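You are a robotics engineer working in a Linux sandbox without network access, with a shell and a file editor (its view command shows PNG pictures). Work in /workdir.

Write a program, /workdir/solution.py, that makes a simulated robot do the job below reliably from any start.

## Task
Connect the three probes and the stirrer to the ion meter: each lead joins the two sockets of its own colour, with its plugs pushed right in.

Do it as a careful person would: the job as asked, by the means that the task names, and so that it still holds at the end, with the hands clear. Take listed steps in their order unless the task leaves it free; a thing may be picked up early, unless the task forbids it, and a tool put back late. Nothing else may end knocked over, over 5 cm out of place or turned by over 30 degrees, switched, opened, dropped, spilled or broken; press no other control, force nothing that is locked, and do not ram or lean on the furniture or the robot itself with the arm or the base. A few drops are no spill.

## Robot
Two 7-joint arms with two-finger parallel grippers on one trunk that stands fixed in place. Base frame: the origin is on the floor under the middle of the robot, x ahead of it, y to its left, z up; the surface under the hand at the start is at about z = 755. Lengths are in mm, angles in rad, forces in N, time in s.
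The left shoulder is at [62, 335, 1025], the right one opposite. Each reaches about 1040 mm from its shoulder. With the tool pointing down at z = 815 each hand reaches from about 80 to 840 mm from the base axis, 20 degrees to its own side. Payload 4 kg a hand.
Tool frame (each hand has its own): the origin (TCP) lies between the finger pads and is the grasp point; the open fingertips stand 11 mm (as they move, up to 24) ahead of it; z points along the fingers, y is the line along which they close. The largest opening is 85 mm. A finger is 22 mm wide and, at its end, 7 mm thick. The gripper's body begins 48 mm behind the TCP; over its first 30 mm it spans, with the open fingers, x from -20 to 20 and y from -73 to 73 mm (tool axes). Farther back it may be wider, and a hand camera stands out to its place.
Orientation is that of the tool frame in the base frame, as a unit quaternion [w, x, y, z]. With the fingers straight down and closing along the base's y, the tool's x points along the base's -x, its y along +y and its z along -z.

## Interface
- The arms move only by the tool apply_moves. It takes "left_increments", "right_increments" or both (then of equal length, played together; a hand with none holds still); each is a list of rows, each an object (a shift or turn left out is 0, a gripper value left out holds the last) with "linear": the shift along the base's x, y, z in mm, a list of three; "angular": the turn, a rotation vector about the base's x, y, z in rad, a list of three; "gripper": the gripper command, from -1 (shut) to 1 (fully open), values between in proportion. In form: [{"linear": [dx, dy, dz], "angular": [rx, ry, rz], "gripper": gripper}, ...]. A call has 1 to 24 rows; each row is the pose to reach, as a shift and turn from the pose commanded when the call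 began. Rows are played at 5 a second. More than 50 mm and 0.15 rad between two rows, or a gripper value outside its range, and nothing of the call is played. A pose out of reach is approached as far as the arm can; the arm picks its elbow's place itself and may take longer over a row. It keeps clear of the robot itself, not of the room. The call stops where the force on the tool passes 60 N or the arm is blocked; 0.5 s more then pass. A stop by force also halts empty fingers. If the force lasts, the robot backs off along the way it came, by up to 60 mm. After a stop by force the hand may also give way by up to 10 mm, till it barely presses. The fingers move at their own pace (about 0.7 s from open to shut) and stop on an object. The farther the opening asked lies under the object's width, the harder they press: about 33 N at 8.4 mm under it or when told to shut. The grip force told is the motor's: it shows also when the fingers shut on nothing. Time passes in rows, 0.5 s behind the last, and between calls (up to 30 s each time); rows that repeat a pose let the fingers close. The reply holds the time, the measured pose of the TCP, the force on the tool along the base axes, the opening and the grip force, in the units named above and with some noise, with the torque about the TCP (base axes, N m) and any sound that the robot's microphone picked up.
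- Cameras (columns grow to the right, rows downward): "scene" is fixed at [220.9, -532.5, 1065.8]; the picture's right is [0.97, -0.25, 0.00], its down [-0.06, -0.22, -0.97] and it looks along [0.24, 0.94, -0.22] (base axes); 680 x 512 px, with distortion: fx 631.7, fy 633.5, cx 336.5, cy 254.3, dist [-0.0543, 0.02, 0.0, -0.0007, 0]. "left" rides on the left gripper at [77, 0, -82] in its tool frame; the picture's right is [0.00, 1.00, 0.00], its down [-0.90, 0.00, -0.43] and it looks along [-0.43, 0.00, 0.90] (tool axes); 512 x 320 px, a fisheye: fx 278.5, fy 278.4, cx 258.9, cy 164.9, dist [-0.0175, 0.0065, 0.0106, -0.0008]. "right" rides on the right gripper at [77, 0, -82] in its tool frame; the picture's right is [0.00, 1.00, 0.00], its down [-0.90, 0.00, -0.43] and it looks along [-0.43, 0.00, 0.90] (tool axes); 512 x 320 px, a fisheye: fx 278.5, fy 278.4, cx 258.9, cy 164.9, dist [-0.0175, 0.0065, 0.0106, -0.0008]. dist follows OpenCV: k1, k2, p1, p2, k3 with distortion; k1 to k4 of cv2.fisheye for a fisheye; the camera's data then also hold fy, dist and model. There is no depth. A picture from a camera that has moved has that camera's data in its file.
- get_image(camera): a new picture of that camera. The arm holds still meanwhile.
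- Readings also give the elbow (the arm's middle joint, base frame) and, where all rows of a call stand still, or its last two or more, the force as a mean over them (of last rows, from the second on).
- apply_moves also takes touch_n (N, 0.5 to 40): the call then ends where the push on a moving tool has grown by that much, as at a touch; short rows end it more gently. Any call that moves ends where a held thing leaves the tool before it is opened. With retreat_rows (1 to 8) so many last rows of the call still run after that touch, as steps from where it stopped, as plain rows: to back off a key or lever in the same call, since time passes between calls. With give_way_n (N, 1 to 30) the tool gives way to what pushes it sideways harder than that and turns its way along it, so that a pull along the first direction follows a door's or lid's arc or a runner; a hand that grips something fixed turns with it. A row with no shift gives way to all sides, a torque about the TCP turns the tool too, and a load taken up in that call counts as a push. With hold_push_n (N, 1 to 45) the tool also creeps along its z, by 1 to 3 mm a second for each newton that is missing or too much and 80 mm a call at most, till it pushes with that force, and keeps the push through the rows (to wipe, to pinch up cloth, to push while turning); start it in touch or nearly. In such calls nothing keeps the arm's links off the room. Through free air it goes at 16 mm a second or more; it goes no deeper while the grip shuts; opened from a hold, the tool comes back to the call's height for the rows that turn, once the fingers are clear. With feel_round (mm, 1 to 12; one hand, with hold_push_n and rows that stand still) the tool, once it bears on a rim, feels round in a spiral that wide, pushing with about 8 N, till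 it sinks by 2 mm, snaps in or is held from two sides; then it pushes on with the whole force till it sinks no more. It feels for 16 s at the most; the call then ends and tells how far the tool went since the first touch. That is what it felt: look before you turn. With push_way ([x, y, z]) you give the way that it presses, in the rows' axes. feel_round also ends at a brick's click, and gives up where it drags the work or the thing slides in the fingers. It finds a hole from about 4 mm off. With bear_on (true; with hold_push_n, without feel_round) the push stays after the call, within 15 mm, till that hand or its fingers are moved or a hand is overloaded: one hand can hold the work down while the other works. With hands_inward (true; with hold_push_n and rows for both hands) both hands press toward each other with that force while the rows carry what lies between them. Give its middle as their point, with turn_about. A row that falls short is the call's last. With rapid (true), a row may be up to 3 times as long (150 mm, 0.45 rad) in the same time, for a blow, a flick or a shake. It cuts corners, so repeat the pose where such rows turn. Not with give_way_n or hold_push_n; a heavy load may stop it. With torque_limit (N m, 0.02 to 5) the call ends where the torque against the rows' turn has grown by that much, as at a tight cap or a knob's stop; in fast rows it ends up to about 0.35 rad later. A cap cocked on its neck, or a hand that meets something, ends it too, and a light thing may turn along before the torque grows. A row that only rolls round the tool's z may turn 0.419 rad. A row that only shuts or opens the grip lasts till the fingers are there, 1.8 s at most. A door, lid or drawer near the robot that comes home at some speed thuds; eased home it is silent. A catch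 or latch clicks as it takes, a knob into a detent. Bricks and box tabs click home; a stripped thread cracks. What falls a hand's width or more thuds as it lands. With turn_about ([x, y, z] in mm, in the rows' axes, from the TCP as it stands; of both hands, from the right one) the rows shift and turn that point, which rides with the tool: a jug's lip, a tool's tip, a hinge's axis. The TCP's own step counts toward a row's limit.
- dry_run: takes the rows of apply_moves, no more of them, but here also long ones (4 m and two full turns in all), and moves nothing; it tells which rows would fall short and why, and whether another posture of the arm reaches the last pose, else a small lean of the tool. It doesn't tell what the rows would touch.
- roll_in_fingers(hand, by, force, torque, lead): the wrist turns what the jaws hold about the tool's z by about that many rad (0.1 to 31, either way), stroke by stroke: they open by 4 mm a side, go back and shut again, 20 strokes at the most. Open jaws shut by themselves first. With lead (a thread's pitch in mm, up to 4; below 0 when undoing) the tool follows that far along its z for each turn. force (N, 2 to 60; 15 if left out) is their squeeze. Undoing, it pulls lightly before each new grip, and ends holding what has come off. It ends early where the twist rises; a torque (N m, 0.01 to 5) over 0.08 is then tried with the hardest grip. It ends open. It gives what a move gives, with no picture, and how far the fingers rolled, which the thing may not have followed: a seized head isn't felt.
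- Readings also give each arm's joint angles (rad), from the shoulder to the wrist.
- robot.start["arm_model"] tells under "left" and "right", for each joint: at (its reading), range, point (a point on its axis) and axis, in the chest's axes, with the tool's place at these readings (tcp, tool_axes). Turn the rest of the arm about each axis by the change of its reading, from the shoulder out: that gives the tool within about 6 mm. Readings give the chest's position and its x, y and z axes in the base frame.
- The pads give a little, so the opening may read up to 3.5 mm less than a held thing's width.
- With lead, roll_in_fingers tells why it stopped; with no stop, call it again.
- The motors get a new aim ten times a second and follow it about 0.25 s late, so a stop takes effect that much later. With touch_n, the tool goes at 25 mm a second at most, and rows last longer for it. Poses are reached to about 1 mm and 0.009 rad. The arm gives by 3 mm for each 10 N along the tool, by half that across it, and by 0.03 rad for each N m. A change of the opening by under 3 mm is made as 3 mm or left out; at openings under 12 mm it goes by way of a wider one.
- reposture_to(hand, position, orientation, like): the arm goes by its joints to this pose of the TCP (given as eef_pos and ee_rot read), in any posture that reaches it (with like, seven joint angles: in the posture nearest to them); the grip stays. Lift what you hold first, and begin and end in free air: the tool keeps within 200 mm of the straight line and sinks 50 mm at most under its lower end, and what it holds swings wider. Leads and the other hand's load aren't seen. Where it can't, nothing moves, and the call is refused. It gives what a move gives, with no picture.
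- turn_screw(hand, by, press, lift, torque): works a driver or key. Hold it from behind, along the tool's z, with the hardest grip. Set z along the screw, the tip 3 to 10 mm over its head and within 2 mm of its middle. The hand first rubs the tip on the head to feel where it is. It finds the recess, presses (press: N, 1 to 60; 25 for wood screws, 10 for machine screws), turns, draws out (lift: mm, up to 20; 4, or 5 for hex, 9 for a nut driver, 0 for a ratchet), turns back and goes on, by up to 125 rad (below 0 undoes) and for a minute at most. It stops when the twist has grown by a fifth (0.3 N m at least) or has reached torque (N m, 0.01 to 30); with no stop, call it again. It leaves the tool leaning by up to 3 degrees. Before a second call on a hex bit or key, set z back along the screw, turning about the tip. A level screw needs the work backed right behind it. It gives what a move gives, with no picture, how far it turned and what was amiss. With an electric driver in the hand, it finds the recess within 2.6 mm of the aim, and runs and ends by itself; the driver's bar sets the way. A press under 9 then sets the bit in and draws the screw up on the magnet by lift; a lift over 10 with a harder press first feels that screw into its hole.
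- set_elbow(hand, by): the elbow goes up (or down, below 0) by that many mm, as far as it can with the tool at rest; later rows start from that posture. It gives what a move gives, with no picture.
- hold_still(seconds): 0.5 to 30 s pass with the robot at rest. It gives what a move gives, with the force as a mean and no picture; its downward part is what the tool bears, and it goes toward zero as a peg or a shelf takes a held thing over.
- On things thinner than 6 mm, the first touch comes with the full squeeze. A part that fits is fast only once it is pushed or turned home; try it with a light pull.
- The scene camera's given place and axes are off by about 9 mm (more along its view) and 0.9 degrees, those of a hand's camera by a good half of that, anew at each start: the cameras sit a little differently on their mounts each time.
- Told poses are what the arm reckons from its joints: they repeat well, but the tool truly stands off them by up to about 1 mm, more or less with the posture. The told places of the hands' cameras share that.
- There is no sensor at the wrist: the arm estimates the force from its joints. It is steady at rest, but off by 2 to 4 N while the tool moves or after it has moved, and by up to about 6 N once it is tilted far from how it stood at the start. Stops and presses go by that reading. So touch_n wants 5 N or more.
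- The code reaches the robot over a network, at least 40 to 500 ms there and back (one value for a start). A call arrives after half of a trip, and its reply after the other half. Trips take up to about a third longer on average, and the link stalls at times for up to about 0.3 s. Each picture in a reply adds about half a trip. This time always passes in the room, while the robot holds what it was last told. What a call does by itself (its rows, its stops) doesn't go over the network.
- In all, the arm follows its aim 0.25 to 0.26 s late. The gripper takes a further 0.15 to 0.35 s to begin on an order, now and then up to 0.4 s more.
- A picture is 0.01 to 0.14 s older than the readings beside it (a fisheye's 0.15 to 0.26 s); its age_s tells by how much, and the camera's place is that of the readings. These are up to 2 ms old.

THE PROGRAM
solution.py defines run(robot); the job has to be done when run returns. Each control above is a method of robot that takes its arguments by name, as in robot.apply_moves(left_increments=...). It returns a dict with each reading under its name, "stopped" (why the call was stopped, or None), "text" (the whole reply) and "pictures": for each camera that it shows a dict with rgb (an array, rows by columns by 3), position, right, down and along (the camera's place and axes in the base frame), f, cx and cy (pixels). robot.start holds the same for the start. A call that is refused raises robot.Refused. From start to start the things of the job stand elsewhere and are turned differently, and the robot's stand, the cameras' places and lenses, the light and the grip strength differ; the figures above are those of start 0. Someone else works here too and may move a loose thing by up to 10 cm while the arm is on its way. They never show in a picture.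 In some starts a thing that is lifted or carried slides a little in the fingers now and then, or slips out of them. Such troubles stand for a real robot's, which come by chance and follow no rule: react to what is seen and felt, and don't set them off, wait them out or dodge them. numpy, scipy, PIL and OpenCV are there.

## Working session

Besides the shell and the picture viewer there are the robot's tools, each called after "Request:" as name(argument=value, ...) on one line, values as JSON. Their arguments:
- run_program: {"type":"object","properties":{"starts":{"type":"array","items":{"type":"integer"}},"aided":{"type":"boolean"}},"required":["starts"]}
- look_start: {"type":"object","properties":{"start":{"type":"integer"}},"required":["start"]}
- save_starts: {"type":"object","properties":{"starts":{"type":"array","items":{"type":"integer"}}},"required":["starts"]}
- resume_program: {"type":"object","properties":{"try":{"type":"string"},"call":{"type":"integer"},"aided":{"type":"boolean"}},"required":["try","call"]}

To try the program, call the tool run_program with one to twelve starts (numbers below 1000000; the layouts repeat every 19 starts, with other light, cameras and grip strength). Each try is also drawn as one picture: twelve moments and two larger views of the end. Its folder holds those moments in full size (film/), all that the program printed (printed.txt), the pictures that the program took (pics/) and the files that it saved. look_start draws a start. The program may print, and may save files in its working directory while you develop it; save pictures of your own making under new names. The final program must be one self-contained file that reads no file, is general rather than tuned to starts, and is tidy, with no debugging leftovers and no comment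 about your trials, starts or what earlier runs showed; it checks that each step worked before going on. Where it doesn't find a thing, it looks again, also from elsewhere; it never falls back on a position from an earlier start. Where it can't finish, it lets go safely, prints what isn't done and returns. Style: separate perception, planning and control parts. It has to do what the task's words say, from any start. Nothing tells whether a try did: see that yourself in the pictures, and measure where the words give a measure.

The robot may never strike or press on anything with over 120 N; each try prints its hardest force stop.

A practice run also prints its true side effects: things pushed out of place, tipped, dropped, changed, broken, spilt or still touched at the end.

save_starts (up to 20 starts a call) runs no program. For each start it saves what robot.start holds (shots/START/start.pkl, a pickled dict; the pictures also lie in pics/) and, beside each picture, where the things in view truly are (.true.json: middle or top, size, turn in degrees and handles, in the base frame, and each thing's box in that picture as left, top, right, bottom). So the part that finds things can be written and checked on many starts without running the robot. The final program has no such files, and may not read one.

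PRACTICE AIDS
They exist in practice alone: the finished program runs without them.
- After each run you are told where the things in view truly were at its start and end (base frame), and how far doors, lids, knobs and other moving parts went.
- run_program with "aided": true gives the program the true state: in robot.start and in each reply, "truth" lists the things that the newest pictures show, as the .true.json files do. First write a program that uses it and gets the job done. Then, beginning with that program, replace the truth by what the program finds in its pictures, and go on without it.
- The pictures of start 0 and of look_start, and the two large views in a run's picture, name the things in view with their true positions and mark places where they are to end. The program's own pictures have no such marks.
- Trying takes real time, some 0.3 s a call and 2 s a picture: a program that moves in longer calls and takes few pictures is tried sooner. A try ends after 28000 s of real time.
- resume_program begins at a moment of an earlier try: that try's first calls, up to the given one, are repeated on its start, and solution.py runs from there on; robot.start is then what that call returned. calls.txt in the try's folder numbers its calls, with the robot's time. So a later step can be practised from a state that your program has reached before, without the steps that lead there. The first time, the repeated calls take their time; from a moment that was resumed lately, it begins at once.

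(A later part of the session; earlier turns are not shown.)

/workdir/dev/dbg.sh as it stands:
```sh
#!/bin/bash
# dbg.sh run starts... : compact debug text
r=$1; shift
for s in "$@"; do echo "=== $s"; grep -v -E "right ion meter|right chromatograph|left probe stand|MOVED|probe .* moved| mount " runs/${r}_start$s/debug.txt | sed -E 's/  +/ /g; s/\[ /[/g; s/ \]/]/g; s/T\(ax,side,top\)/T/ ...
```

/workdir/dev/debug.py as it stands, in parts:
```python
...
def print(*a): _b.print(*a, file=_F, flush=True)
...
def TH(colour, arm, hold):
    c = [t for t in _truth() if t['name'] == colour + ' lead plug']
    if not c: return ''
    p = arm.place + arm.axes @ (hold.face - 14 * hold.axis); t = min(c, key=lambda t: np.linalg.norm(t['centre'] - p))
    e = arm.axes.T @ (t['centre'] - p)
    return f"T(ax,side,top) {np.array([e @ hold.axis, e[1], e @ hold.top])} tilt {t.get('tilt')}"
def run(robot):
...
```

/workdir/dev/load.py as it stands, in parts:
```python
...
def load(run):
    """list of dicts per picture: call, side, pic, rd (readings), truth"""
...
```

Request:
run_program(starts=[0,1,3,10,14,17,2,4], aided=true)

```text
start 0: the program ran to its end; ended at 1317 s after 747 calls; force stops 0; side effects: none; picture: runs/019_start0/film.png
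truly, at the start (base frame, mm): yellow lead middle [411.0, 228.0, 758.0]; yellow lead plug middle [406.0, -14.0, 761.0], turned -1.0 degrees; yellow lead plug middle [421.0, 470.0, 761.0], turned -2.0 degrees; blue lead middle [462.0, 272.0, 758.0]; blue lead plug middle [455.0, 30.0, 761.0], turned -2.0 degrees; blue lead plug middle [473.0, 513.0, 761.0], turned -2.0 degrees; red lead middle [526.0, 190.0, 759.0]; red lead plug middle [527.0, -49.0, 761.0], turned 2.0 degrees; red lead plug middle [533.0, 428.0, 761.0], turned -9.0 degrees; green lead middle [506.0, 245.0, 758.0]; green lead plug middle [510.0, 6.0, 761.0], turned 10.0 degrees; green lead plug middle [520.0, 486.0, 761.0], turned -2.0 degrees; autosampler drawer middle [653.0, -152.0, 959.0], slid to 0.0 (shut 0.0, open 150.0); liquid chromatograph pump key middle [576.0, -120.0, 838.0], slid to -0.0 (shut 0.0, open 3.0); liquid chromatograph power switch middle [575.0, -60.0, 809.0], turned to 24.0 degrees (shut 0.0, open 24.0); liquid chromatograph prime key middle [576.0, -170.0, 838.0], slid to -0.0 (shut 0.0, open 3.0)
truly, at the end (base frame, mm): yellow lead middle [587.0, 258.0, 853.0]; yellow lead plug middle [611.0, 141.0, 789.0], turned 74.0 degrees; yellow lead plug middle [662.0, 350.0, 933.0], turned 168.0 degrees; blue lead middle [588.0, 346.0, 841.0]; blue lead plug middle [631.0, 231.0, 789.0], turned 75.0 degrees; blue lead plug middle [643.0, 428.0, 934.0], turned -148.0 degrees; red lead middle [489.0, 229.0, 771.0]; red lead plug middle [601.0, 96.0, 789.0], turned 70.0 degrees; red lead plug middle [595.0, 336.0, 789.0], turned -78.0 degrees; green lead middle [595.0, 299.0, 845.0]; green lead plug middle [621.0, 186.0, 789.0], turned 73.0 degrees; green lead plug middle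 [653.0, 389.0, 933.0], turned 167.0 degrees; liquid chromatograph prime key middle [576.0, -170.0, 838.0], slid to -0.0 (shut 0.0, open 3.0); autosampler drawer middle [653.0, -152.0, 959.0], slid to 0.0 (shut 0.0, open 150.0); liquid chromatograph pump key middle [576.0, -120.0, 838.0], slid to -0.0 (shut 0.0, open 3.0); liquid chromatograph purge dial middle [554.0, -320.0, 825.0], turned to 0.0 degrees (shut 0.0, open 90.0)
truly, parts that move: autosampler drawer slides from 0 (shut) to 150 (open) mm: 0 at the start, 0 to 0 on the way, 0 at the end; liquid chromatograph pump key slides from 0 (shut) to 3 (open) mm: -0 at the start, -0 to -0 on the way, -0 at the end; liquid chromatograph power switch turns from 0 (shut) to 24 (open) degrees: 24 at the start, 24 to 24 on the way, 24 at the end; liquid chromatograph prime key slides from 0 (shut) to 3 (open) mm: -0 at the start, -0 to -0 on the way, -0 at the end; liquid chromatograph stop key slides from 0 (shut) to 3 (open) mm: -0 at the start, -0 to -0 on the way, -0 at the end; liquid chromatograph inject key slides from 0 (shut) to 3 (open) mm: -0 at the start, -0 to -0 on the way, -0 at the end; column cabinet drawer slides from 0 (shut) to 360 (open) mm: 0 at the start, 0 to 0 on the way, 0 at the end; liquid chromatograph purge dial turns from 0 (shut) to 90 (open) degrees: 0 at the start, 0 to 0 on the way, 0 at the end

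start 1: the program ran to its end; ended at 918 s after 510 calls; force stops 0; side effects: none; picture: runs/019_start1/film.png
truly, at the start (base frame, mm): yellow lead middle [372.0, 78.0, 758.0]; yellow lead plug middle [371.0, -164.0, 761.0], turned -2.0 degrees; yellow lead plug middle [383.0, 320.0, 761.0], turned -1.0 degrees; blue lead middle [342.0, 213.0, 758.0]; blue lead plug middle [343.0, -29.0, 761.0], turned 0.0 degrees; blue lead plug middle [345.0, 454.0, 761.0], turned 0.0 degrees; red lead middle [403.0, 169.0, 758.0]; red lead plug middle [393.0, -73.0, 761.0], turned -4.0 degrees; red lead plug middle [413.0, 411.0, 761.0], turned -3.0 degrees; green lead middle [437.0, 209.0, 758.0]; green lead plug middle [424.0, -32.0, 761.0], turned -4.0 degrees; green lead plug middle [455.0, 450.0, 761.0], turned -3.0 degrees; liquid chromatograph power switch middle [475.0, -160.0, 809.0], turned to 24.0 degrees (shut 0.0, open 24.0); liquid chromatograph pump key middle [476.0, -220.0, 838.0], slid to -0.0 (shut 0.0, open 3.0); autosampler drawer middle [553.0, -252.0, 959.0], slid to 0.0 (shut 0.0, open 150.0); liquid chromatograph prime key middle [476.0, -270.0, 838.0], slid to -0.0 (shut 0.0, open 3.0)
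truly, at the end (base frame, mm): yellow lead middle [494.0, 139.0, 850.0]; yellow lead plug middle [524.0, 20.0, 789.0], turned 38.0 degrees; yellow lead plug middle [560.0, 257.0, 933.0], turned 141.0 degrees; blue lead middle [463.0, 213.0, 872.0]; blue lead plug middle [503.0, 110.0, 789.0], turned 43.0 degrees; blue lead plug middle [541.0, 335.0, 933.0], turned 148.0 degrees; red lead middle [416.0, 68.0, 776.0]; red lead plug middle [535.0, -25.0, 789.0], turned 34.0 degrees; red lead plug middle [495.0, 241.0, 789.0], turned -76.0 degrees; green lead middle [467.0, 184.0, 855.0]; green lead plug middle [513.0, 65.0, 789.0], turned 56.0 degrees; green lead plug middle [550.0, 296.0, 933.0], turned 148.0 degrees; liquid chromatograph stop key middle [476.0, -415.0, 1103.0], slid to -0.0 (shut 0.0, open 3.0); liquid chromatograph inject key middle [476.0, -415.0, 1139.0], slid to -0.0 (shut 0.0, open 3.0); autosampler drawer middle [553.0, -252.0, 959.0], slid to 0.0 (shut 0.0, open 150.0); liquid chromatograph pump key middle [476.0, -220.0, 838.0], slid to -0.0 (shut 0.0, open 3.0)
truly, parts that move: liquid chromatograph power switch turns from 0 (shut) to 24 (open) degrees: 24 at the start, 24 to 24 on the way, 24 at the end; liquid chromatograph pump key slides from 0 (shut) to 3 (open) mm: -0 at the start, -0 to -0 on the way, -0 at the end; autosampler drawer slides from 0 (shut) to 150 (open) mm: 0 at the start, 0 to 0 on the way, 0 at the end; liquid chromatograph prime key slides from 0 (shut) to 3 (open) mm: -0 at the start, -0 to -0 on the way, -0 at the end; liquid chromatograph stop key slides from 0 (shut) to 3 (open) mm: -0 at the start, -0 to -0 on the way, -0 at the end; liquid chromatograph inject key slides from 0 (shut) to 3 (open) mm: -0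 at the start, -0 to -0 on the way, -0 at the end; column cabinet drawer slides from 0 (shut) to 360 (open) mm: 0 at the start, 0 to 0 on the way, 0 at the end

start 3: the program ran to its end; ended at 1120 s after 570 calls; force stops 0; side effects: none; picture: runs/019_start3/film.png
truly, at the start (base frame, mm): yellow lead middle [355.0, 147.0, 758.0]; yellow lead plug middle [365.0, -94.0, 761.0], turned 2.0 degrees; yellow lead plug middle [348.0, 389.0, 761.0], turned 2.0 degrees; blue lead middle [377.0, 254.0, 758.0]; blue lead plug middle [378.0, 12.0, 761.0], turned 0.0 degrees; blue lead plug middle [380.0, 495.0, 761.0], turned 0.0 degrees; red lead middle [442.0, 233.0, 758.0]; red lead plug middle [452.0, -9.0, 761.0], turned 2.0 degrees; red lead plug middle [437.0, 474.0, 761.0], turned 2.0 degrees; green lead middle [485.0, 152.0, 758.0]; green lead plug middle [466.0, -89.0, 761.0], turned -5.0 degrees; green lead plug middle [508.0, 392.0, 761.0], turned -5.0 degrees; autosampler drawer middle [603.0, -202.0, 959.0], slid to 0.0 (shut 0.0, open 150.0); liquid chromatograph power switch middle [525.0, -110.0, 809.0], turned to 24.0 degrees (shut 0.0, open 24.0); liquid chromatograph pump key middle [526.0, -170.0, 838.0], slid to -0.0 (shut 0.0, open 3.0); liquid chromatograph prime key middle [526.0, -220.0, 838.0], slid to -0.0 (shut 0.0, open 3.0)
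truly, at the end (base frame, mm): yellow lead middle [563.0, 199.0, 842.0]; yellow lead plug middle [567.0, 83.0, 789.0], turned 61.0 degrees; yellow lead plug middle [634.0, 269.0, 933.0], turned 155.0 degrees; blue lead middle [560.0, 275.0, 855.0]; blue lead plug middle [602.0, 167.0, 789.0], turned 63.0 degrees; blue lead plug middle [635.0, 349.0, 933.0], turned 155.0 degrees; red lead middle [484.0, 211.0, 772.0]; red lead plug middle [549.0, 41.0, 789.0], turned 66.0 degrees; red lead plug middle [567.0, 270.0, 789.0], turned -89.0 degrees; green lead middle [567.0, 254.0, 829.0]; green lead plug middle [585.0, 126.0, 789.0], turned 59.0 degrees; green lead plug middle [635.0, 309.0, 933.0], turned -114.0 degrees; liquid chromatograph stop key middle [526.0, -365.0, 1103.0], slid to -0.0 (shut 0.0, open 3.0); liquid chromatograph inject key middle [526.0, -365.0, 1139.0], slid to -0.0 (shut 0.0, open 3.0); autosampler drawer middle [603.0, -202.0, 959.0], slid to 0.0 (shut 0.0, open 150.0); liquid chromatograph prime key middle [526.0, -220.0, 838.0], slid to -0.0 (shut 0.0, open 3.0)
truly, parts that move: autosampler drawer slides from 0 (shut) to 150 (open) mm: 0 at the start, 0 to 0 on the way, 0 at the end; liquid chromatograph power switch turns from 0 (shut) to 24 (open) degrees: 24 at the start, 24 to 24 on the way, 24 at the end; liquid chromatograph pump key slides from 0 (shut) to 3 (open) mm: -0 at the start, -0 to -0 on the way, -0 at the end; liquid chromatograph prime key slides from 0 (shut) to 3 (open) mm: -0 at the start, -0 to -0 on the way, -0 at the end; liquid chromatograph stop key slides from 0 (shut) to 3 (open) mm: -0 at the start, -0 to -0 on the way, -0 at the end; liquid chromatograph inject key slides from 0 (shut) to 3 (open) mm: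 -0 at the start, -0 to -0 on the way, -0 at the end

start 10: the program ran to its end; ended at 952 s after 548 calls; force stops 0; side effects: none; picture: runs/019_start10/film.png
truly, at the start (base frame, mm): yellow lead middle [448.0, 204.0, 758.0]; yellow lead plug middle [430.0, -37.0, 761.0], turned -4.0 degrees; yellow lead plug middle [470.0, 445.0, 761.0], turned -5.0 degrees; blue lead middle [520.0, 160.0, 759.0]; blue lead plug middle [505.0, -81.0, 761.0], turned -9.0 degrees; blue lead plug middle [524.0, 400.0, 761.0], turned -4.0 degrees; red lead middle [514.0, 85.0, 758.0]; red lead plug middle [451.0, -145.0, 761.0], turned -16.0 degrees; red lead plug middle [550.0, 321.0, 761.0], turned -5.0 degrees; green lead middle [562.0, 91.0, 758.0]; green lead plug middle [519.0, -147.0, 761.0], turned -11.0 degrees; green lead plug middle [609.0, 328.0, 761.0], turned -11.0 degrees; liquid chromatograph power switch middle [625.0, -160.0, 809.0], turned to 24.0 degrees (shut 0.0, open 24.0); liquid chromatograph pump key middle [626.0, -220.0, 838.0], slid to -0.0 (shut 0.0, open 3.0); autosampler drawer middle [703.0, -252.0, 959.0], slid to 0.0 (shut 0.0, open 150.0); liquid chromatograph prime key middle [626.0, -270.0, 838.0], slid to -0.0 (shut 0.0, open 3.0)
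truly, at the end (base frame, mm): yellow lead middle [663.0, 216.0, 854.0]; yellow lead plug middle [680.0, 68.0, 789.0], turned 22.0 degrees; yellow lead plug middle [758.0, 278.0, 933.0], turned -173.0 degrees; blue lead middle [643.0, 299.0, 850.0]; blue lead plug middle [690.0, 160.0, 789.0], turned 83.0 degrees; blue lead plug middle [715.0, 346.0, 933.0], turned -129.0 degrees; red lead middle [571.0, 122.0, 771.0]; red lead plug middle [675.0, 22.0, 789.0], turned 84.0 degrees; red lead plug middle [700.0, 242.0, 789.0], turned 122.0 degrees; green lead middle [661.0, 252.0, 841.0]; green lead plug middle [685.0, 114.0, 789.0], turned 82.0 degrees; green lead plug middle [736.0, 312.0, 933.0], turned -173.0 degrees; liquid chromatograph pump key middle [626.0, -220.0, 838.0], slid to -0.0 (shut 0.0, open 3.0); liquid chromatograph prime key middle [626.0, -270.0, 838.0], slid to -0.0 (shut 0.0, open 3.0); autosampler drawer middle [703.0, -252.0, 959.0], slid to 0.0 (shut 0.0, open 150.0); liquid chromatograph power switch middle [625.0, -160.0, 809.0], turned to 24.0 degrees (shut 0.0, open 24.0)
truly, parts that move: liquid chromatograph power switch turns from 0 (shut) to 24 (open) degrees: 24 at the start, 24 to 24 on the way, 24 at the end; liquid chromatograph pump key slides from 0 (shut) to 3 (open) mm: -0 at the start, -0 to -0 on the way, -0 at the end; autosampler drawer slides from 0 (shut) to 150 (open) mm: 0 at the start, 0 to 0 on the way, 0 at the end; liquid chromatograph prime key slides from 0 (shut) to 3 (open) mm: -0 at the start, -0 to -0 on the way, -0 at the end; liquid chromatograph stop key slides from 0 (shut) to 3 (open) mm: -0 at the start, -0 to -0 on the way, -0 at the end; liquid chromatograph inject key slides from 0 (shut) to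 3 (open) mm: -0 at the start, -0 to -0 on the way, -0 at the end; column cabinet drawer slides from 0 (shut) to 360 (open) mm: 0 at the start, 0 to 0 on the way, 0 at the end; liquid chromatograph purge dial turns from 0 (shut) to 90 (open) degrees: 0 at the start, 0 to 0 on the way, 0 at the end

start 14: the program ran to its end; ended at 1195 s after 719 calls; force stops 0; side effects: none; picture: runs/019_start14/film.png
truly, at the start (base frame, mm): yellow lead middle [437.0, 85.0, 758.0]; yellow lead plug middle [438.0, -155.0, 761.0], turned 2.0 degrees; yellow lead plug middle [488.0, 317.0, 761.0], turned 70.0 degrees; blue lead middle [491.0, 70.0, 757.0]; blue lead plug middle [539.0, -166.0, 761.0], turned 16.0 degrees; blue lead plug middle [448.0, 307.0, 761.0], turned 3.0 degrees; red lead middle [506.0, 151.0, 758.0]; red lead plug middle [498.0, -89.0, 761.0], turned 7.0 degrees; red lead plug middle [519.0, 393.0, 761.0], turned -1.0 degrees; green lead middle [545.0, 154.0, 758.0]; green lead plug middle [537.0, -88.0, 761.0], turned -2.0 degrees; green lead plug middle [556.0, 395.0, 761.0], turned -2.0 degrees; autosampler drawer middle [653.0, -252.0, 959.0], slid to 0.0 (shut 0.0, open 150.0); liquid chromatograph pump key middle [576.0, -220.0, 838.0], slid to -0.0 (shut 0.0, open 3.0); liquid chromatograph power switch middle [575.0, -160.0, 809.0], turned to 24.0 degrees (shut 0.0, open 24.0); liquid chromatograph stop key middle [576.0, -415.0, 1103.0], slid to -0.0 (shut 0.0, open 3.0)
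truly, at the end (base frame, mm): yellow lead middle [596.0, 244.0, 859.0]; yellow lead plug middle [499.0, 157.0, 789.0], turned 56.0 degrees; yellow lead plug middle [742.0, 275.0, 933.0], turned -170.0 degrees; blue lead middle [570.0, 342.0, 849.0]; blue lead plug middle [542.0, 240.0, 790.0], turned 68.0 degrees; blue lead plug middle [693.0, 339.0, 934.0], turned -134.0 degrees; red lead middle [484.0, 311.0, 781.0]; red lead plug middle [477.0, 117.0, 789.0], turned -79.0 degrees; red lead plug middle [418.0, 486.0, 761.0], turned 62.0 degrees; green lead middle [607.0, 269.0, 844.0]; green lead plug middle [520.0, 198.0, 789.0], turned 47.0 degrees; green lead plug middle [718.0, 307.0, 933.0], turned -35.0 degrees; liquid chromatograph stop key middle [576.0, -415.0, 1103.0], slid to -0.0 (shut 0.0, open 3.0); liquid chromatograph inject key middle [576.0, -415.0, 1139.0], slid to -0.0 (shut 0.0, open 3.0); liquid chromatograph pump key middle [576.0, -220.0, 838.0], slid to -0.0 (shut 0.0, open 3.0); autosampler drawer middle [653.0, -252.0, 959.0], slid to 0.0 (shut 0.0, open 150.0)
truly, parts that move: autosampler drawer slides from 0 (shut) to 150 (open) mm: 0 at the start, 0 to 0 on the way, 0 at the end; liquid chromatograph pump key slides from 0 (shut) to 3 (open) mm: -0 at the start, -0 to -0 on the way, -0 at the end; liquid chromatograph power switch turns from 0 (shut) to 24 (open) degrees: 24 at the start, 24 to 24 on the way, 24 at the end; liquid chromatograph stop key slides from 0 (shut) to 3 (open) mm: -0 at the start, -0 to -0 on the way, -0 at the end; liquid chromatograph prime key slides from 0 (shut) to 3 (open) mm: -0 at the start, -0 to -0 on the way, -0 at the end; liquid chromatograph inject key slides from 0 (shut) to 3 (open) mm: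 -0 at the start, -0 to -0 on the way, -0 at the end; column cabinet drawer slides from 0 (shut) to 360 (open) mm: 0 at the start, 0 to 0 on the way, 0 at the end

start 17: the program ran to its end; ended at 966 s after 518 calls; force stops 0; side effects: none; picture: runs/019_start17/film.png
truly, at the start (base frame, mm): yellow lead middle [286.0, 127.0, 758.0]; yellow lead plug middle [302.0, -114.0, 761.0], turned 3.0 degrees; yellow lead plug middle [275.0, 369.0, 761.0], turned 3.0 degrees; blue lead middle [318.0, 226.0, 758.0]; blue lead plug middle [333.0, -16.0, 761.0], turned 3.0 degrees; blue lead plug middle [307.0, 467.0, 761.0], turned 3.0 degrees; red lead middle [391.0, 179.0, 758.0]; red lead plug middle [387.0, -63.0, 761.0], turned -1.0 degrees; red lead plug middle [399.0, 421.0, 761.0], turned -1.0 degrees; green lead middle [453.0, 260.0, 758.0]; green lead plug middle [448.0, 18.0, 761.0], turned -1.0 degrees; green lead plug middle [462.0, 501.0, 761.0], turned -1.0 degrees; liquid chromatograph power switch middle [475.0, -110.0, 809.0], turned to 24.0 degrees (shut 0.0, open 24.0); liquid chromatograph pump key middle [476.0, -170.0, 838.0], slid to -0.0 (shut 0.0, open 3.0); ion meter middle [584.0, 114.0, 794.0], turned -97.0 degrees; autosampler drawer middle [553.0, -202.0, 959.0], slid to 0.0 (shut 0.0, open 150.0)
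truly, at the end (base frame, mm): yellow lead middle [468.0, 215.0, 858.0]; yellow lead plug middle [484.0, 103.0, 789.0], turned 48.0 degrees; yellow lead plug middle [562.0, 303.0, 933.0], turned 150.0 degrees; blue lead middle [469.0, 293.0, 872.0]; blue lead plug middle [495.0, 195.0, 789.0], turned 81.0 degrees; blue lead plug middle [567.0, 382.0, 934.0], turned 156.0 degrees; red lead middle [379.0, 164.0, 777.0]; red lead plug middle [478.0, 58.0, 789.0], turned 12.0 degrees; red lead plug middle [495.0, 305.0, 789.0], turned -92.0 degrees; green lead middle [463.0, 261.0, 855.0]; green lead plug middle [490.0, 149.0, 789.0], turned 38.0 degrees; green lead plug middle [564.0, 342.0, 933.0], turned 154.0 degrees; liquid chromatograph stop key middle [476.0, -365.0, 1103.0], slid to -0.0 (shut 0.0, open 3.0); liquid chromatograph inject key middle [476.0, -365.0, 1139.0], slid to -0.0 (shut 0.0, open 3.0); autosampler drawer middle [553.0, -202.0, 959.0], slid to 0.0 (shut 0.0, open 150.0); liquid chromatograph prime key middle [476.0, -220.0, 838.0], slid to -0.0 (shut 0.0, open 3.0)
truly, parts that move: liquid chromatograph power switch turns from 0 (shut) to 24 (open) degrees: 24 at the start, 24 to 24 on the way, 24 at the end; liquid chromatograph pump key slides from 0 (shut) to 3 (open) mm: -0 at the start, -0 to -0 on the way, -0 at the end; autosampler drawer slides from 0 (shut) to 150 (open) mm: 0 at the start, 0 to 0 on the way, 0 at the end; liquid chromatograph prime key slides from 0 (shut) to 3 (open) mm: -0 at the start, -0 to -0 on the way, -0 at the end; liquid chromatograph stop key slides from 0 (shut) to 3 (open) mm: -0 at the start, -0 to -0 on the way, -0 at the end; liquid chromatograph inject key slides from 0 (shut) to 3 (open) mm: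 -0 at the start, -0 to -0 on the way, -0 at the end; liquid chromatograph purge dial turns from 0 (shut) to 90 (open) degrees: 0 at the start, 0 to 0 on the way, 0 at the end

start 2: the program ran to its end; ended at 938 s after 477 calls; force stops 0; side effects: none; picture: runs/019_start2/film.png
truly, at the start (base frame, mm): yellow lead middle [370.0, 201.0, 759.0]; yellow lead plug middle [383.0, -40.0, 761.0], turned 133.0 degrees; yellow lead plug middle [355.0, 443.0, 761.0], turned 169.0 degrees; blue lead middle [342.0, 110.0, 758.0]; blue lead plug middle [355.0, -132.0, 761.0], turned 4.0 degrees; blue lead plug middle [332.0, 351.0, 761.0], turned 2.0 degrees; red lead middle [426.0, 216.0, 758.0]; red lead plug middle [449.0, -25.0, 761.0], turned 5.0 degrees; red lead plug middle [408.0, 457.0, 761.0], turned 5.0 degrees; green lead middle [468.0, 154.0, 758.0]; green lead plug middle [463.0, -88.0, 761.0], turned -1.0 degrees; green lead plug middle [476.0, 395.0, 761.0], turned -1.0 degrees; autosampler drawer middle [603.0, -252.0, 959.0], slid to 0.0 (shut 0.0, open 150.0); liquid chromatograph power switch middle [525.0, -160.0, 809.0], turned to 24.0 degrees (shut 0.0, open 24.0); liquid chromatograph pump key middle [526.0, -220.0, 838.0], slid to -0.0 (shut 0.0, open 3.0); liquid chromatograph prime key middle [526.0, -270.0, 838.0], slid to -0.0 (shut 0.0, open 3.0)
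truly, at the end (base frame, mm): yellow lead middle [550.0, 190.0, 847.0]; yellow lead plug middle [554.0, 29.0, 789.0], turned 136.0 degrees; yellow lead plug middle [623.0, 271.0, 933.0], turned -11.0 degrees; blue lead middle [533.0, 233.0, 873.0]; blue lead plug middle [541.0, 119.0, 789.0], turned 43.0 degrees; blue lead plug middle [604.0, 349.0, 933.0], turned -152.0 degrees; red lead middle [461.0, 88.0, 781.0]; red lead plug middle [561.0, -17.0, 789.0], turned 1.0 degrees; red lead plug middle [558.0, 255.0, 789.0], turned -77.0 degrees; green lead middle [525.0, 194.0, 861.0]; green lead plug middle [548.0, 74.0, 789.0], turned 61.0 degrees; green lead plug middle [614.0, 310.0, 933.0], turned 161.0 degrees; autosampler drawer middle [603.0, -252.0, 959.0], slid to 0.0 (shut 0.0, open 150.0); liquid chromatograph pump key middle [526.0, -220.0, 838.0], slid to -0.0 (shut 0.0, open 3.0); liquid chromatograph prime key middle [526.0, -270.0, 838.0], slid to -0.0 (shut 0.0, open 3.0); liquid chromatograph power switch middle [525.0, -160.0, 809.0], turned to 24.0 degrees (shut 0.0, open 24.0)
truly, parts that move: autosampler drawer slides from 0 (shut) to 150 (open) mm: 0 at the start, 0 to 0 on the way, 0 at the end; liquid chromatograph power switch turns from 0 (shut) to 24 (open) degrees: 24 at the start, 24 to 24 on the way, 24 at the end; liquid chromatograph pump key slides from 0 (shut) to 3 (open) mm: -0 at the start, -0 to -0 on the way, -0 at the end; liquid chromatograph prime key slides from 0 (shut) to 3 (open) mm: -0 at the start, -0 to -0 on the way, -0 at the end; liquid chromatograph stop key slides from 0 (shut) to 3 (open) mm: -0 at the start, -0 to -0 on the way, -0 at the end; liquid chromatograph inject key slides from 0 (shut) to 3 (open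) mm: -0 at the start, -0 to -0 on the way, -0 at the end; column cabinet drawer slides from 0 (shut) to 360 (open) mm: 0 at the start, 0 to 0 on the way, 0 at the end

start 4: the program ran to its end; ended at 1216 s after 586 calls; force stops 0; side effects: none; picture: runs/019_start4/film.png
truly, at the start (base frame, mm): yellow lead middle [317.0, 211.0, 758.0]; yellow lead plug middle [314.0, -30.0, 761.0], turned -1.0 degrees; yellow lead plug middle [325.0, 453.0, 761.0], turned -4.0 degrees; blue lead middle [359.0, 144.0, 758.0]; blue lead plug middle [370.0, -96.0, 761.0], turned 5.0 degrees; blue lead plug middle [401.0, 378.0, 762.0], turned 69.0 degrees; red lead middle [401.0, 232.0, 758.0]; red lead plug middle [382.0, -7.0, 761.0], turned -1.0 degrees; red lead plug middle [419.0, 472.0, 761.0], turned -3.0 degrees; green lead middle [419.0, 159.0, 758.0]; green lead plug middle [433.0, -78.0, 761.0], turned -7.0 degrees; green lead plug middle [382.0, 394.0, 761.0], turned -12.0 degrees; autosampler drawer middle [553.0, -202.0, 959.0], slid to 0.0 (shut 0.0, open 150.0); liquid chromatograph power switch middle [475.0, -110.0, 809.0], turned to 24.0 degrees (shut 0.0, open 24.0); liquid chromatograph pump key middle [476.0, -170.0, 838.0], slid to -0.0 (shut 0.0, open 3.0); liquid chromatograph prime key middle [476.0, -220.0, 838.0], slid to -0.0 (shut 0.0, open 3.0)
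truly, at the end (base frame, mm): yellow lead middle [488.0, 220.0, 856.0]; yellow lead plug middle [496.0, 91.0, 789.0], turned -50.0 degrees; yellow lead plug middle [573.0, 320.0, 933.0], turned 154.0 degrees; blue lead middle [482.0, 301.0, 854.0]; blue lead plug middle [520.0, 180.0, 789.0], turned 68.0 degrees; blue lead plug middle [555.0, 399.0, 933.0], turned 161.0 degrees; red lead middle [401.0, 216.0, 786.0]; red lead plug middle [484.0, 47.0, 789.0], turned -106.0 degrees; red lead plug middle [507.0, 306.0, 789.0], turned -80.0 degrees; green lead middle [477.0, 228.0, 870.0]; green lead plug middle [508.0, 135.0, 789.0], turned 79.0 degrees; green lead plug middle [563.0, 360.0, 933.0], turned 153.0 degrees; autosampler drawer middle [553.0, -202.0, 959.0], slid to 0.0 (shut 0.0, open 150.0); liquid chromatograph prime key middle [476.0, -220.0, 838.0], slid to -0.0 (shut 0.0, open 3.0); liquid chromatograph pump key middle [476.0, -170.0, 838.0], slid to -0.0 (shut 0.0, open 3.0); liquid chromatograph power switch middle [475.0, -110.0, 809.0], turned to 24.0 degrees (shut 0.0, open 24.0)
truly, parts that move: autosampler drawer slides from 0 (shut) to 150 (open) mm: 0 at the start, 0 to 0 on the way, 0 at the end; liquid chromatograph power switch turns from 0 (shut) to 24 (open) degrees: 24 at the start, 24 to 24 on the way, 24 at the end; liquid chromatograph pump key slides from 0 (shut) to 3 (open) mm: -0 at the start, -0 to -0 on the way, -0 at the end; liquid chromatograph prime key slides from 0 (shut) to 3 (open) mm: -0 at the start, -0 to -0 on the way, -0 at the end; liquid chromatograph stop key slides from 0 (shut) to 3 (open) mm: -0 at the start, -0 to -0 on the way, -0 at the end; liquid chromatograph inject key slides from 0 (shut) to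 3 (open) mm: -0 at the start, -0 to -0 on the way, -0 at the end; column cabinet drawer slides from 0 (shut) to 360 (open) mm: 0 at the start, 0 to 0 on the way, 0 at the end
```

```bash
cd /workdir; cp solution.py dev/solution_019.py; W=200 dev/dbg.sh 019 14 | grep -v -E "height|  feel" ; grep -h MOVED runs/019_start*/debug.txt | head
```

```text
=== 14
[70] blue right [538.3 -167.1] -77 cost 5.2 -0.3
[70] green right [536.6 -87.9] -94 cost 19.6 -19.2
[70] red right [497.2 -89.2] -84 cost 3.2 -4.4
[70] red left [497.2 -89.2] -84 cost 7.2 -4.4
[73] pick right red [497.3 -88.9] -85 tilt/skew [25. 0.] -2.5 cost 1.6 T [498.0, -89.0, 761.0] 7.0 90
[97] brace [159.1 -69.6 78.9] F [9.1 -2.6 24.5] gap 99
[101] feel 0 0 tip [2.5 0.3 0.3] F [-7.2 -0.3 1.3] T [1.1 -0.1 -0.4] tilt 90
[107] push 1 0 2.8@6 3.3@10 4.3@13 5.4@16 10.0@18 SNAP tip [10.1 0.5 0.5] F [-24.1 -2.4 -2.3] T [0.6 -0.2 -0.2] tilt 91
[121] blue right [538.7 -166.9] -74 cost 4.2 +0.0
[121] green right [536.8 -87.8] -93 cost 19.6 -8.1
[124] pick right yellow [437.2 -155.3] -88 T [438.0, -155.0, 761.0] 2.0 90
[148] brace [159.5 -23.6 78.7] F [8.4 -1.7 24.4] gap 106
[152] feel 0 0 tip [3.2 0.2 0.7] F [-6.9 -2.7 -1.6] T [0.9 -0.6 0.1] tilt 88
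[158] push 1 0 3.9@4 4.9@10 5.5@13 8.4@15 9.9@23 SNAP tip [9.9 0.2 0.8] F [-21.4 -3. -3.5] T [1.3 -0.4 -0.4] tilt 90
[173] blue right [538.6 -166.8] -75 cost 4.3 +0.0
[173] green right [536.6 -87.8] -94 cost 19.8 +0.0
[177] pick right blue [538.3 -166.9] -75 tilt/skew [50. 10.] 0.0 cost 4.0 T [539.0, -166.0, 761.0] 14.0 90
[185] held: back 17.0 side 0.8 opening 12.2 T [-1.3 -0.4 0.1] tilt 90
[186] lay down at [475.5 -137. 779.2] -75
[194] blue right [478.8 -162.8] -66 cost 1.8 +1.6
[194] green right [536.7 -87.8] -92 cost 6.8 +0.0
[198] pick right blue [478. -161.5] -65 T [479.0, -162.0, 761.0] 25.0 90
[224] brace [160. 69.4 79.1] F [9.9 -0.1 26.] gap 98
[228] feel 0 0 tip [2.8 0.3 0.3] F [-6.7 2. 2.3] T [0.5 -0.4 -0.4] tilt 91
[234] push 1 0 3.2@7 3.7@11 4.3@14 5.1@18 6.0@22 6.3@25 JAM tip [6.3 0.2 0.4] F [-24.6 -0.9 -1.2] T [-0.1 -0.6 -1.] tilt 92
[241] push 5 0 6.2@6 6.2@11 6.2@15 6.2@19 6.3@24 6.3@24 JAM tip [6.3 0.2 0.7] F [-24.3 0.6 0.1] T [0.9 -0.7 -1.] tilt 95
[249] push -3 0 6.2@6 6.2@11 6.2@15 6.3@18 8.4@22 9.9@21 SNAP tip [10. 0.5 0.8] F [-22.3 -1.6 -2.8] T [0.4 -0.8 -0.9] tilt 87
[264] green right [536.7 -88.] -94 cost 8.4 +0.0
[267] pick right green [536.4 -86.9] -93 tilt/skew [12. -20.] -2.5 cost 6.3 T [537.0, -88.0, 761.0] -2.0 90
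[278] lay down at [492. -77.8 781.1] -94
[289] green right [490.9 -75.5] -99 cost 1.8 +1.6
[292] pick right green [490.5 -75.6] -99 T [491.0, -76.0, 761.0] -10.0 90
[319] brace [159.8 23.8 79.1] F [9.6 -1.1 24.9] gap 78
[323] feel 0 0 tip [3.5 0.2 0.1] F [-6. -0.7 0.1] T [0.3 -0.7 -0.3] tilt 89
[328] push 1 0 3.9@5 4.9@10 5.8@14 9.8@12 SNAP tip [10. 0.6 0.4] F [-21. -3.3 -2.1] T [0.9 -1. -0.1] tilt 90
[347] red right [525.7 405.1] 74 cost 5.1 +0.0
[347] red left [525.7 405.1] 74 cost 9.1 +0.0
[347] yellow left [490. 340.5] 39 cost 8.9 +20.0
[347] blue left [430.4 315.3] 106 cost 1.2 +60.0
[355] pick right red [526.1 407.] 72 tilt/skew [38. 20.] 0.0 cost 5.1 T [527.0, 406.0, 761.0] -18.0 90
the fingers missed the red plug
[372] red right [526.3 409.6] 76 cost 9.0 +8.0
[372] red left [526.3 409.6] 76 cost 7.0 +8.0
[372] yellow left [490. 340.8] 40 cost 3.9 +20.0
[372] blue left [430.4 315.5] 104 cost 1.2 +60.0
[376] pick left red [527.6 408.9] 73 tilt/skew [38. 0.] 0.0 cost 3.0 T [527.0, 410.0, 761.0] -16.0 90
[385] lay down at [480.1 370.6 781.] 76
[394] red right [481.2 383.2] 62 cost 6.0 +9.6
[394] red left [481.2 383.2] 62 cost 10.0 +9.6
[394] blue left [431.9 318.4] 79 cost 12.0 +60.0
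[402] pick right red [481.3 384.9] 61 T [482.0, 384.0, 762.0] 59.0 85
[414] sight moved [0.3 2.4] -0.3
[427] brace [104.3 0.8 129.9] F [7.7 -0.9 29.7] gap 107
[431] feel 0 0 tip [1.2 -0.2 0.6] F [-7.7 -1.4 0.3] T [1.1 0.1 1.5] tilt 86
[435] feel 0 2.5 tip [2.6 -0.1 1.8] F [-7.5 0.5 1.3] T [0.6 -0.3 0.9] tilt 82
[441] push 1 0 3.1@5 3.4@11 3.4@14 3.5@18 3.8@24 4.0@23 JAM tip [4. -0.3 3.3] F [-22.9 -2.5 -1.3] T [0.2 0. 0.1] tilt 81
[448] push 5 0 4.1@8 4.0@10 4.0@15 4.1@20 4.1@22 4.2@24 JAM tip [4.2 -0.7 4.6] F [-23.8 -0.3 0.9] T [0. -0.6 0.1] tilt 82
[455] push -3 0 4.3@6 4.3@12 4.4@15 4.4@19 4.4@23 4.4@25 JAM tip [4.4 -0.8 4.4] F [-25.1 -0.1 -1.1] T [0.9 -0.3 0.3] tilt 74
[462] push 2 -4 4.0@7 4.0@10 4.1@15 4.1@19 4.2@24 4.2@24 JAM tip [4.2 -0.6 4.5] F [-24. 0.5 -0.7] T [0.1 -0.4 -0.1] tilt 78
[471] push 2 0 4.4@8 4.5@12 4.4@16 4.4@19 4.5@21 4.5@26 4.6@32 6.9@30 JAM tip [6.9 0.5 5.5] F [-30.4 0.4 -0.6] T [-0.7 -0.1 -0.3] tilt 78
[478] push 11 0 6.2@10 6.3@10 6.2@15 6.5@19 6.7@24 6.8@22 JAM tip [6.8 0.1 6.8] F [-22.4 -1.1 0.2] T [-1. -0.1 -0.] tilt 85
[485] push 19 0 6.4@9 6.3@11 6.4@14 6.7@20 6.8@22 7.0@23 JAM tip [7. -0.1 7.3] F [-23.1 0. -1.6] T [-1.2 -0.2 -0.6] tilt 92
[498] lay down at [475.9 373.9 781.7] 62
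the red plug does not go into the probe stand
[511] red right [479.7 381.9] 59 cost 6.0 +17.6
[511] red left [479.7 381.9] 59 cost 10.0 +17.6
[511] blue left [431. 316.8] 58 cost 12.0 +60.0
[516] pick left yellow [483.6 338.4] 36 T [484.0, 341.0, 762.0] 34.0 86
[530] aim True moved [-0.2 -3.9 0.]
[532] feel 0 0 tip [2.2 0.5 -0.3] F [-6.4 0.7 0.4] T [1.8 3.1 1.] tilt 3
[536] push 1 0 3.1@6 3.5@10 8.0@10 SNAP tip [7.9 0.5 -0.3] F [-16.5 1.6 -4.5] T [2.1 3.1 1.6] tilt 1
[546] red right [478.4 386.3] 53 cost 6.0 +17.6
[546] red left [478.4 386.3] 53 cost 10.0 +17.6
[549] pick left green [538.2 380.5] 100 T [538.0, 383.0, 761.0] -169.0 90
[557] held: back 26.5 side -1.3 opening 12.2 T [1.3 1.8 -0.6] tilt 90
[565] feel 0 0 tip [2.7 0.8 0.] F [-5.6 1.4 -1.2] T [1.4 3.3 0.7] tilt 1
[568] push 1 0 3.4@7 6.5@9 SNAP tip [7.7 0.8 -0.1] F [-11.2 1.6 -3.] T [2.3 3. 1.3] tilt 2
[578] red right [466.4 415.9] 104 cost 9.0 +17.6
[578] red left [466.4 415.9] 104 cost 10.0 +17.6
[582] pick left blue [433.6 316.3] 67 T [434.0, 318.0, 761.0] 156.0 90
[599] feel 0 0 tip [2.4 0.3 0.3] F [-7.4 -0.2 0.3] T [1.7 3.5 1.] tilt 0
[603] push 1 0 2.9@5 3.2@10 7.6@9 SNAP tip [7.7 0.4 0.3] F [-17.4 0.2 -1.9] T [2.3 3.5 0.7] tilt 2
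[613] red right [466.7 416.4] 104 cost 9.0 +17.6
[613] red left [466.7 416.4] 104 cost 10.0 +17.6
[621] pick right red [466.8 418.3] 104 tilt/skew [50. 0.] 0.0 cost 3.0 T [468.0, 418.0, 761.0] 16.0 90
[633] lay down at [440.2 387.6 779.2] 74
[648] red right [441.5 403.8] 84 cost 7.8 +19.2
[648] red left [441.5 403.8] 84 cost 10.0 +19.2
[656] pick right red [441.4 405.2] 84 T [442.0, 405.0, 761.0] -6.0 90
[670] NO BRACE True
[672] aim True moved [0.8 3.5 0.]
[677] feel 0 0 tip [2.4 0.2 0.8] F [-6.5 0.7 0.1] T [1.1 -0.2 -0.9] tilt 90
[682] push 1 0 3.0@7 3.5@10 6.0@11 13.2@11 18.9@16 LOST tip [18.9 8.5 3.5] F [-16.3 -2.6 -3.7] T [1.2 0.3 -1.] tilt 88
the red plug does not go into the probe stand
[690] NO BRACE True
the red socket of the probe stand is not where it was
[698] NO BRACE True
the red socket of the probe stand is not where it was
there is no way to lay the red plug down
[712] after: the red plug is to be taken anew
# 713 right hand out of reach, approached as far as the arm can: row 1 (row 1: the arm can't take that pose from this posture; short by 0.0 mm and 0.052 rad)
# 715 stopped in row 4 (right hand): the force on the tool changed by as much as was asked
the right hand was stopped: stopped in row 4 (right hand): the force on the tool changed by as much as was asked
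[719] DONE {'red', 'yellow', 'green', 'blue'} {'yellow', 'green', 'blue'} ['heard: snap', 'heard: snap', 'heard: snap', 'heard: snap', 'heard: snap', 'heard: snap', 'heard: snap']
[25] MOVED ion meter [620. 155.] [629. 164.] 3
[18] MOVED ion meter [527.  44.] [536.  50.] 3
[13] MOVED ion meter [608.  65.] [590.  62.] 0
[38] MOVED probe stand [638. 260.] [656. 257.] -6
[51] MOVED ion meter [590.  62.] [605.  65.] 0
[10] MOVED ion meter [500. 119.] [509. 134.] 3
[43] MOVED ion meter [509. 134.] [500. 122.] -3
```

View /workdir/runs/019_start14/film.png

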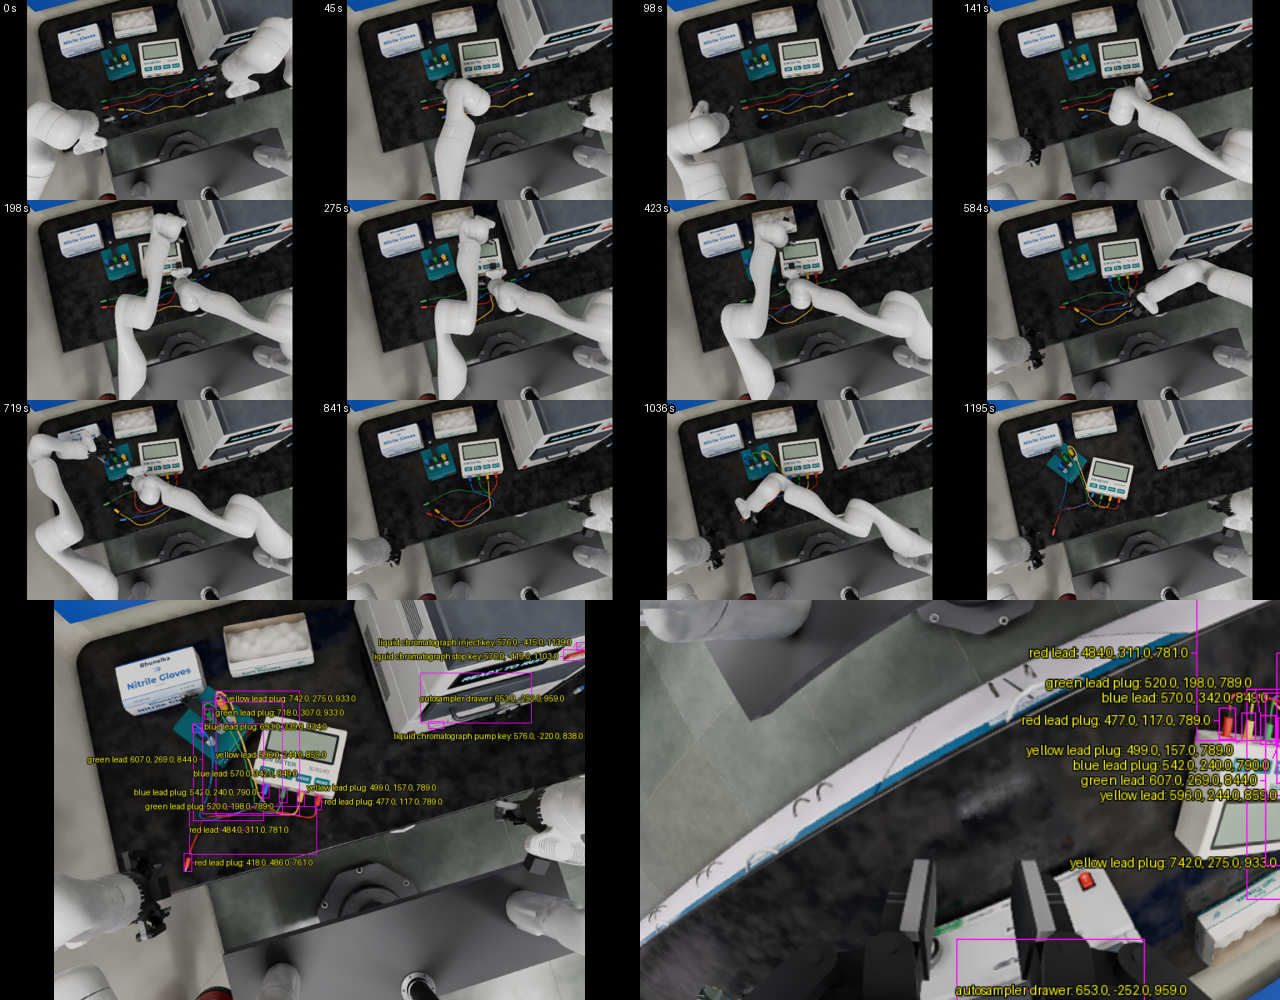

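```bash
cd /workdir && grep -n "MOVED" runs/019_start14/debug.txt | tail -5; python3 - <<'E'
import pickle,numpy as np
np.set_printoptions(precision=0,suppress=True,linewidth=200)
log=pickle.load(open('runs/019_start14/log.pkl','rb'))
for i in list(range(662,720)):
    n,kw,r=log[i]
    if 'right_eef_pos' not in r: print(i,n); continue
    if n!='reposture_to' and i<711: continue
    ts=[t['centre'] for t in r['truth'] if t['name'] in('red lead plug',)]
    print(i,n[:5],kw.get('hand',''),np.array(r['right_eef_pos']),np.array(r['right_contact_force']),r['right_opening'],np.array(ts).ravel())
E
for s in 0 1 2 3 4 10 17; do grep -E "JAM|LOST|not|missed|askew|NO BRACE|slid|unbrace" runs/019_start$s/debug.txt | sed -E 's/  +/ /g; s/T\(ax,side,top\)/T/' | cut -c1-170 | sed "s/^/$s /"; done
```

```text
3:[13] MOVED ion meter [608.  65.] [590.  62.] 0
5:[38] MOVED probe stand [638. 260.] [656. 257.] -6
7:[51] MOVED ion meter [590.  62.] [605.  65.] 0
664 get_image
665 repos right [494. 324. 920.] [-0.  0.  1.] 12.2 [578.  -5. 789. 504. 329. 899.]
666 repos right [ 548.  255. 1004.] [-1. -0.  2.] 12.2 [578.  -5. 789. 564. 255. 987.]
668 get_image
669 repos right [554. 234. 907.] [-2.  0.  2.] 12.2 [578.  -5. 789. 568. 235. 889.]
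670 repos right [560. 213. 810.] [ 0. -0.  3.] 12.2 [578.  -5. 789. 572. 216. 788.]
672 get_image
685 repos right [569. 239. 907.] [-1.  1.  1.] 12.2 [578.  -5. 789. 584. 240. 886.]
686 repos right [ 549.  258. 1004.] [-2. -2.  2.] 12.2 [578.  -5. 789. 566. 258. 986.]
688 get_image
689 repos right [554. 238. 907.] [-1. -1.  2.] 12.2 [578.  -5. 789. 569. 240. 887.]
690 repos right [560. 216. 810.] [-1.  0.  2.] 12.2 [578.  -5. 789. 572. 219. 788.]
692 get_image
693 repos right [554. 238. 907.] [-1. -1.  1.] 12.2 [578.  -5. 789. 569. 239. 887.]
694 repos right [ 547.  258. 1004.] [0. 1. 2.] 12.2 [578.  -5. 789. 565. 259. 986.]
696 get_image
697 repos right [554. 237. 907.] [-1.  1.  3.] 12.2 [578.  -5. 789. 569. 239. 887.]
698 repos right [561. 216. 809.] [ 0. -1.  3.] 12.2 [578.  -5. 789. 572. 219. 787.]
700 get_image
701 repos right [506. 294. 820.] [ 10. -13.   3.] 12.2 [569.  11. 789. 514. 301. 797.]
702 repos right [448. 378. 830.] [ 18. -18.   6.] 12.2 [487.  97. 789. 450. 389. 808.]
703 repos right [448. 378. 830.] [ 18. -18.   6.] 12.2 [487.  97. 789. 450. 389. 808.]
704 repos right [447. 378. 830.] [ 18. -18.   6.] 12.2 [487.  97. 789. 450. 389. 808.]
705 repos right [448. 312. 900.] [12. -0.  4.] 12.2 [487.  97. 789. 450. 324. 878.]
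706 repos right [460. 383. 833.] [ 16. -13.   8.] 12.2 [478. 115. 789. 462. 394. 811.]
707 repos right [459. 383. 832.] [ 16. -13.   7.] 12.2 [478. 115. 789. 462. 394. 811.]
708 repos right [459. 383. 832.] [ 16. -13.   7.] 12.2 [478. 115. 789. 462. 394. 811.]
709 repos right [450. 318. 901.] [3. 0. 0.] 12.2 [478. 115. 789. 452. 329. 879.]
710 repos right [463. 379. 831.] [ 19. -15.   6.] 12.2 [478. 115. 789. 465. 390. 809.]
711 repos right [450. 317. 900.] [-0.  1. -0.] 12.2 [478. 115. 789. 452. 329. 878.]
712 repos right [464. 379. 831.] [ 18. -15.   6.] 12.2 [478. 115. 789. 466. 390. 809.]
713 apply  [477. 375. 837.] [ 4. -1.  2.] 28.1 [478. 115. 789. 522. 388. 772.]
714 apply  [476. 375. 837.] [ 4. -1.  2.] 28.1 [478. 115. 789. 524. 390. 772.]
715 apply  [451. 379. 867.] [ 4. -3.  0.] 29.6 [477. 117. 789. 396. 445. 766.]
716 repos right [419. 234. 923.] [0. 1. 1.] 27.7 [477. 117. 789. 418. 486. 761.]
717 repos right [386.  90. 979.] [3. 0. 1.] 27.7 [477. 117. 789. 418. 486. 761.]
718 repos right [ 354.  -56. 1035.] [ 1. -0. -0.] 27.7 [477. 117. 789. 418. 486. 761.]
719 repos right [ 320. -201. 1090.] [ 0. -1.  2.] 27.7 [477. 117. 789. 418. 486. 761.]
0 # 543 reposture_to REFUSED it found no way there; nothing moved
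0 [729] NO BRACE True
1 # 436 reposture_to REFUSED it found no way there; nothing moved
1 # 485 reposture_to REFUSED it found no way there; nothing moved
2 # 455 reposture_to REFUSED it found no way there; nothing moved
3 [119] push 1 0 2.3@6 3.2@9 4.1@15 4.5@18 4.8@23 4.9@23 JAM tip [ 4.9 -1. 1.5] F [-22.8 -1.4 -3. ] T [ 1.8 -0.1 -0.6] tilt 87
3 # 459 reposture_to REFUSED it found no way there; nothing moved
3 # 548 reposture_to REFUSED it found no way there; nothing moved
4 # 407 reposture_to REFUSED it found no way there; nothing moved
4 # 563 reposture_to REFUSED it found no way there; nothing moved
10 [340] push 1 0 1.9@4 2.0@11 2.0@18 2.1@17 5.8@16 6.0@24 JAM tip [6. 0. 4.7] F [-24.1 -1.1 -0.7] T [-0.5 0.2 -1.2] tilt 81
10 [347] push 5 0 5.9@8 6.0@11 6.1@13 6.2@20 6.5@24 6.5@23 JAM tip [ 6.5 -0.2 6.5] F [-23.4 -1. 1.2] T [-1.2 0.4 -1.4] tilt 82
10 [354] push 2 4 6.6@5 6.7@9 6.7@13 6.8@20 6.8@22 6.9@26 JAM tip [ 6.9 -1.1 6.3] F [-25.6 -2.2 -0.2] T [-1.2 0.9 -1.3] tilt 79
10 [361] push 2 -4 6.8@7 6.8@10 6.7@14 6.6@17 6.7@24 6.8@24 JAM tip [6.8 0.3 5.5] F [-24.1 0.6 0.9] T [-0.8 0.6 -0.8] tilt 80
10 [370] push 2 0 7.0@8 7.0@11 7.0@13 7.0@19 7.1@21 7.2@25 7.2@25 7.2@25 JAM tip [7.2 0. 5.2] F [-25.1 -1.4 1. ] T [-1.8 0.2 -1.5] tilt 81
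17 # 496 reposture_to REFUSED it found no way there; nothing moved
```

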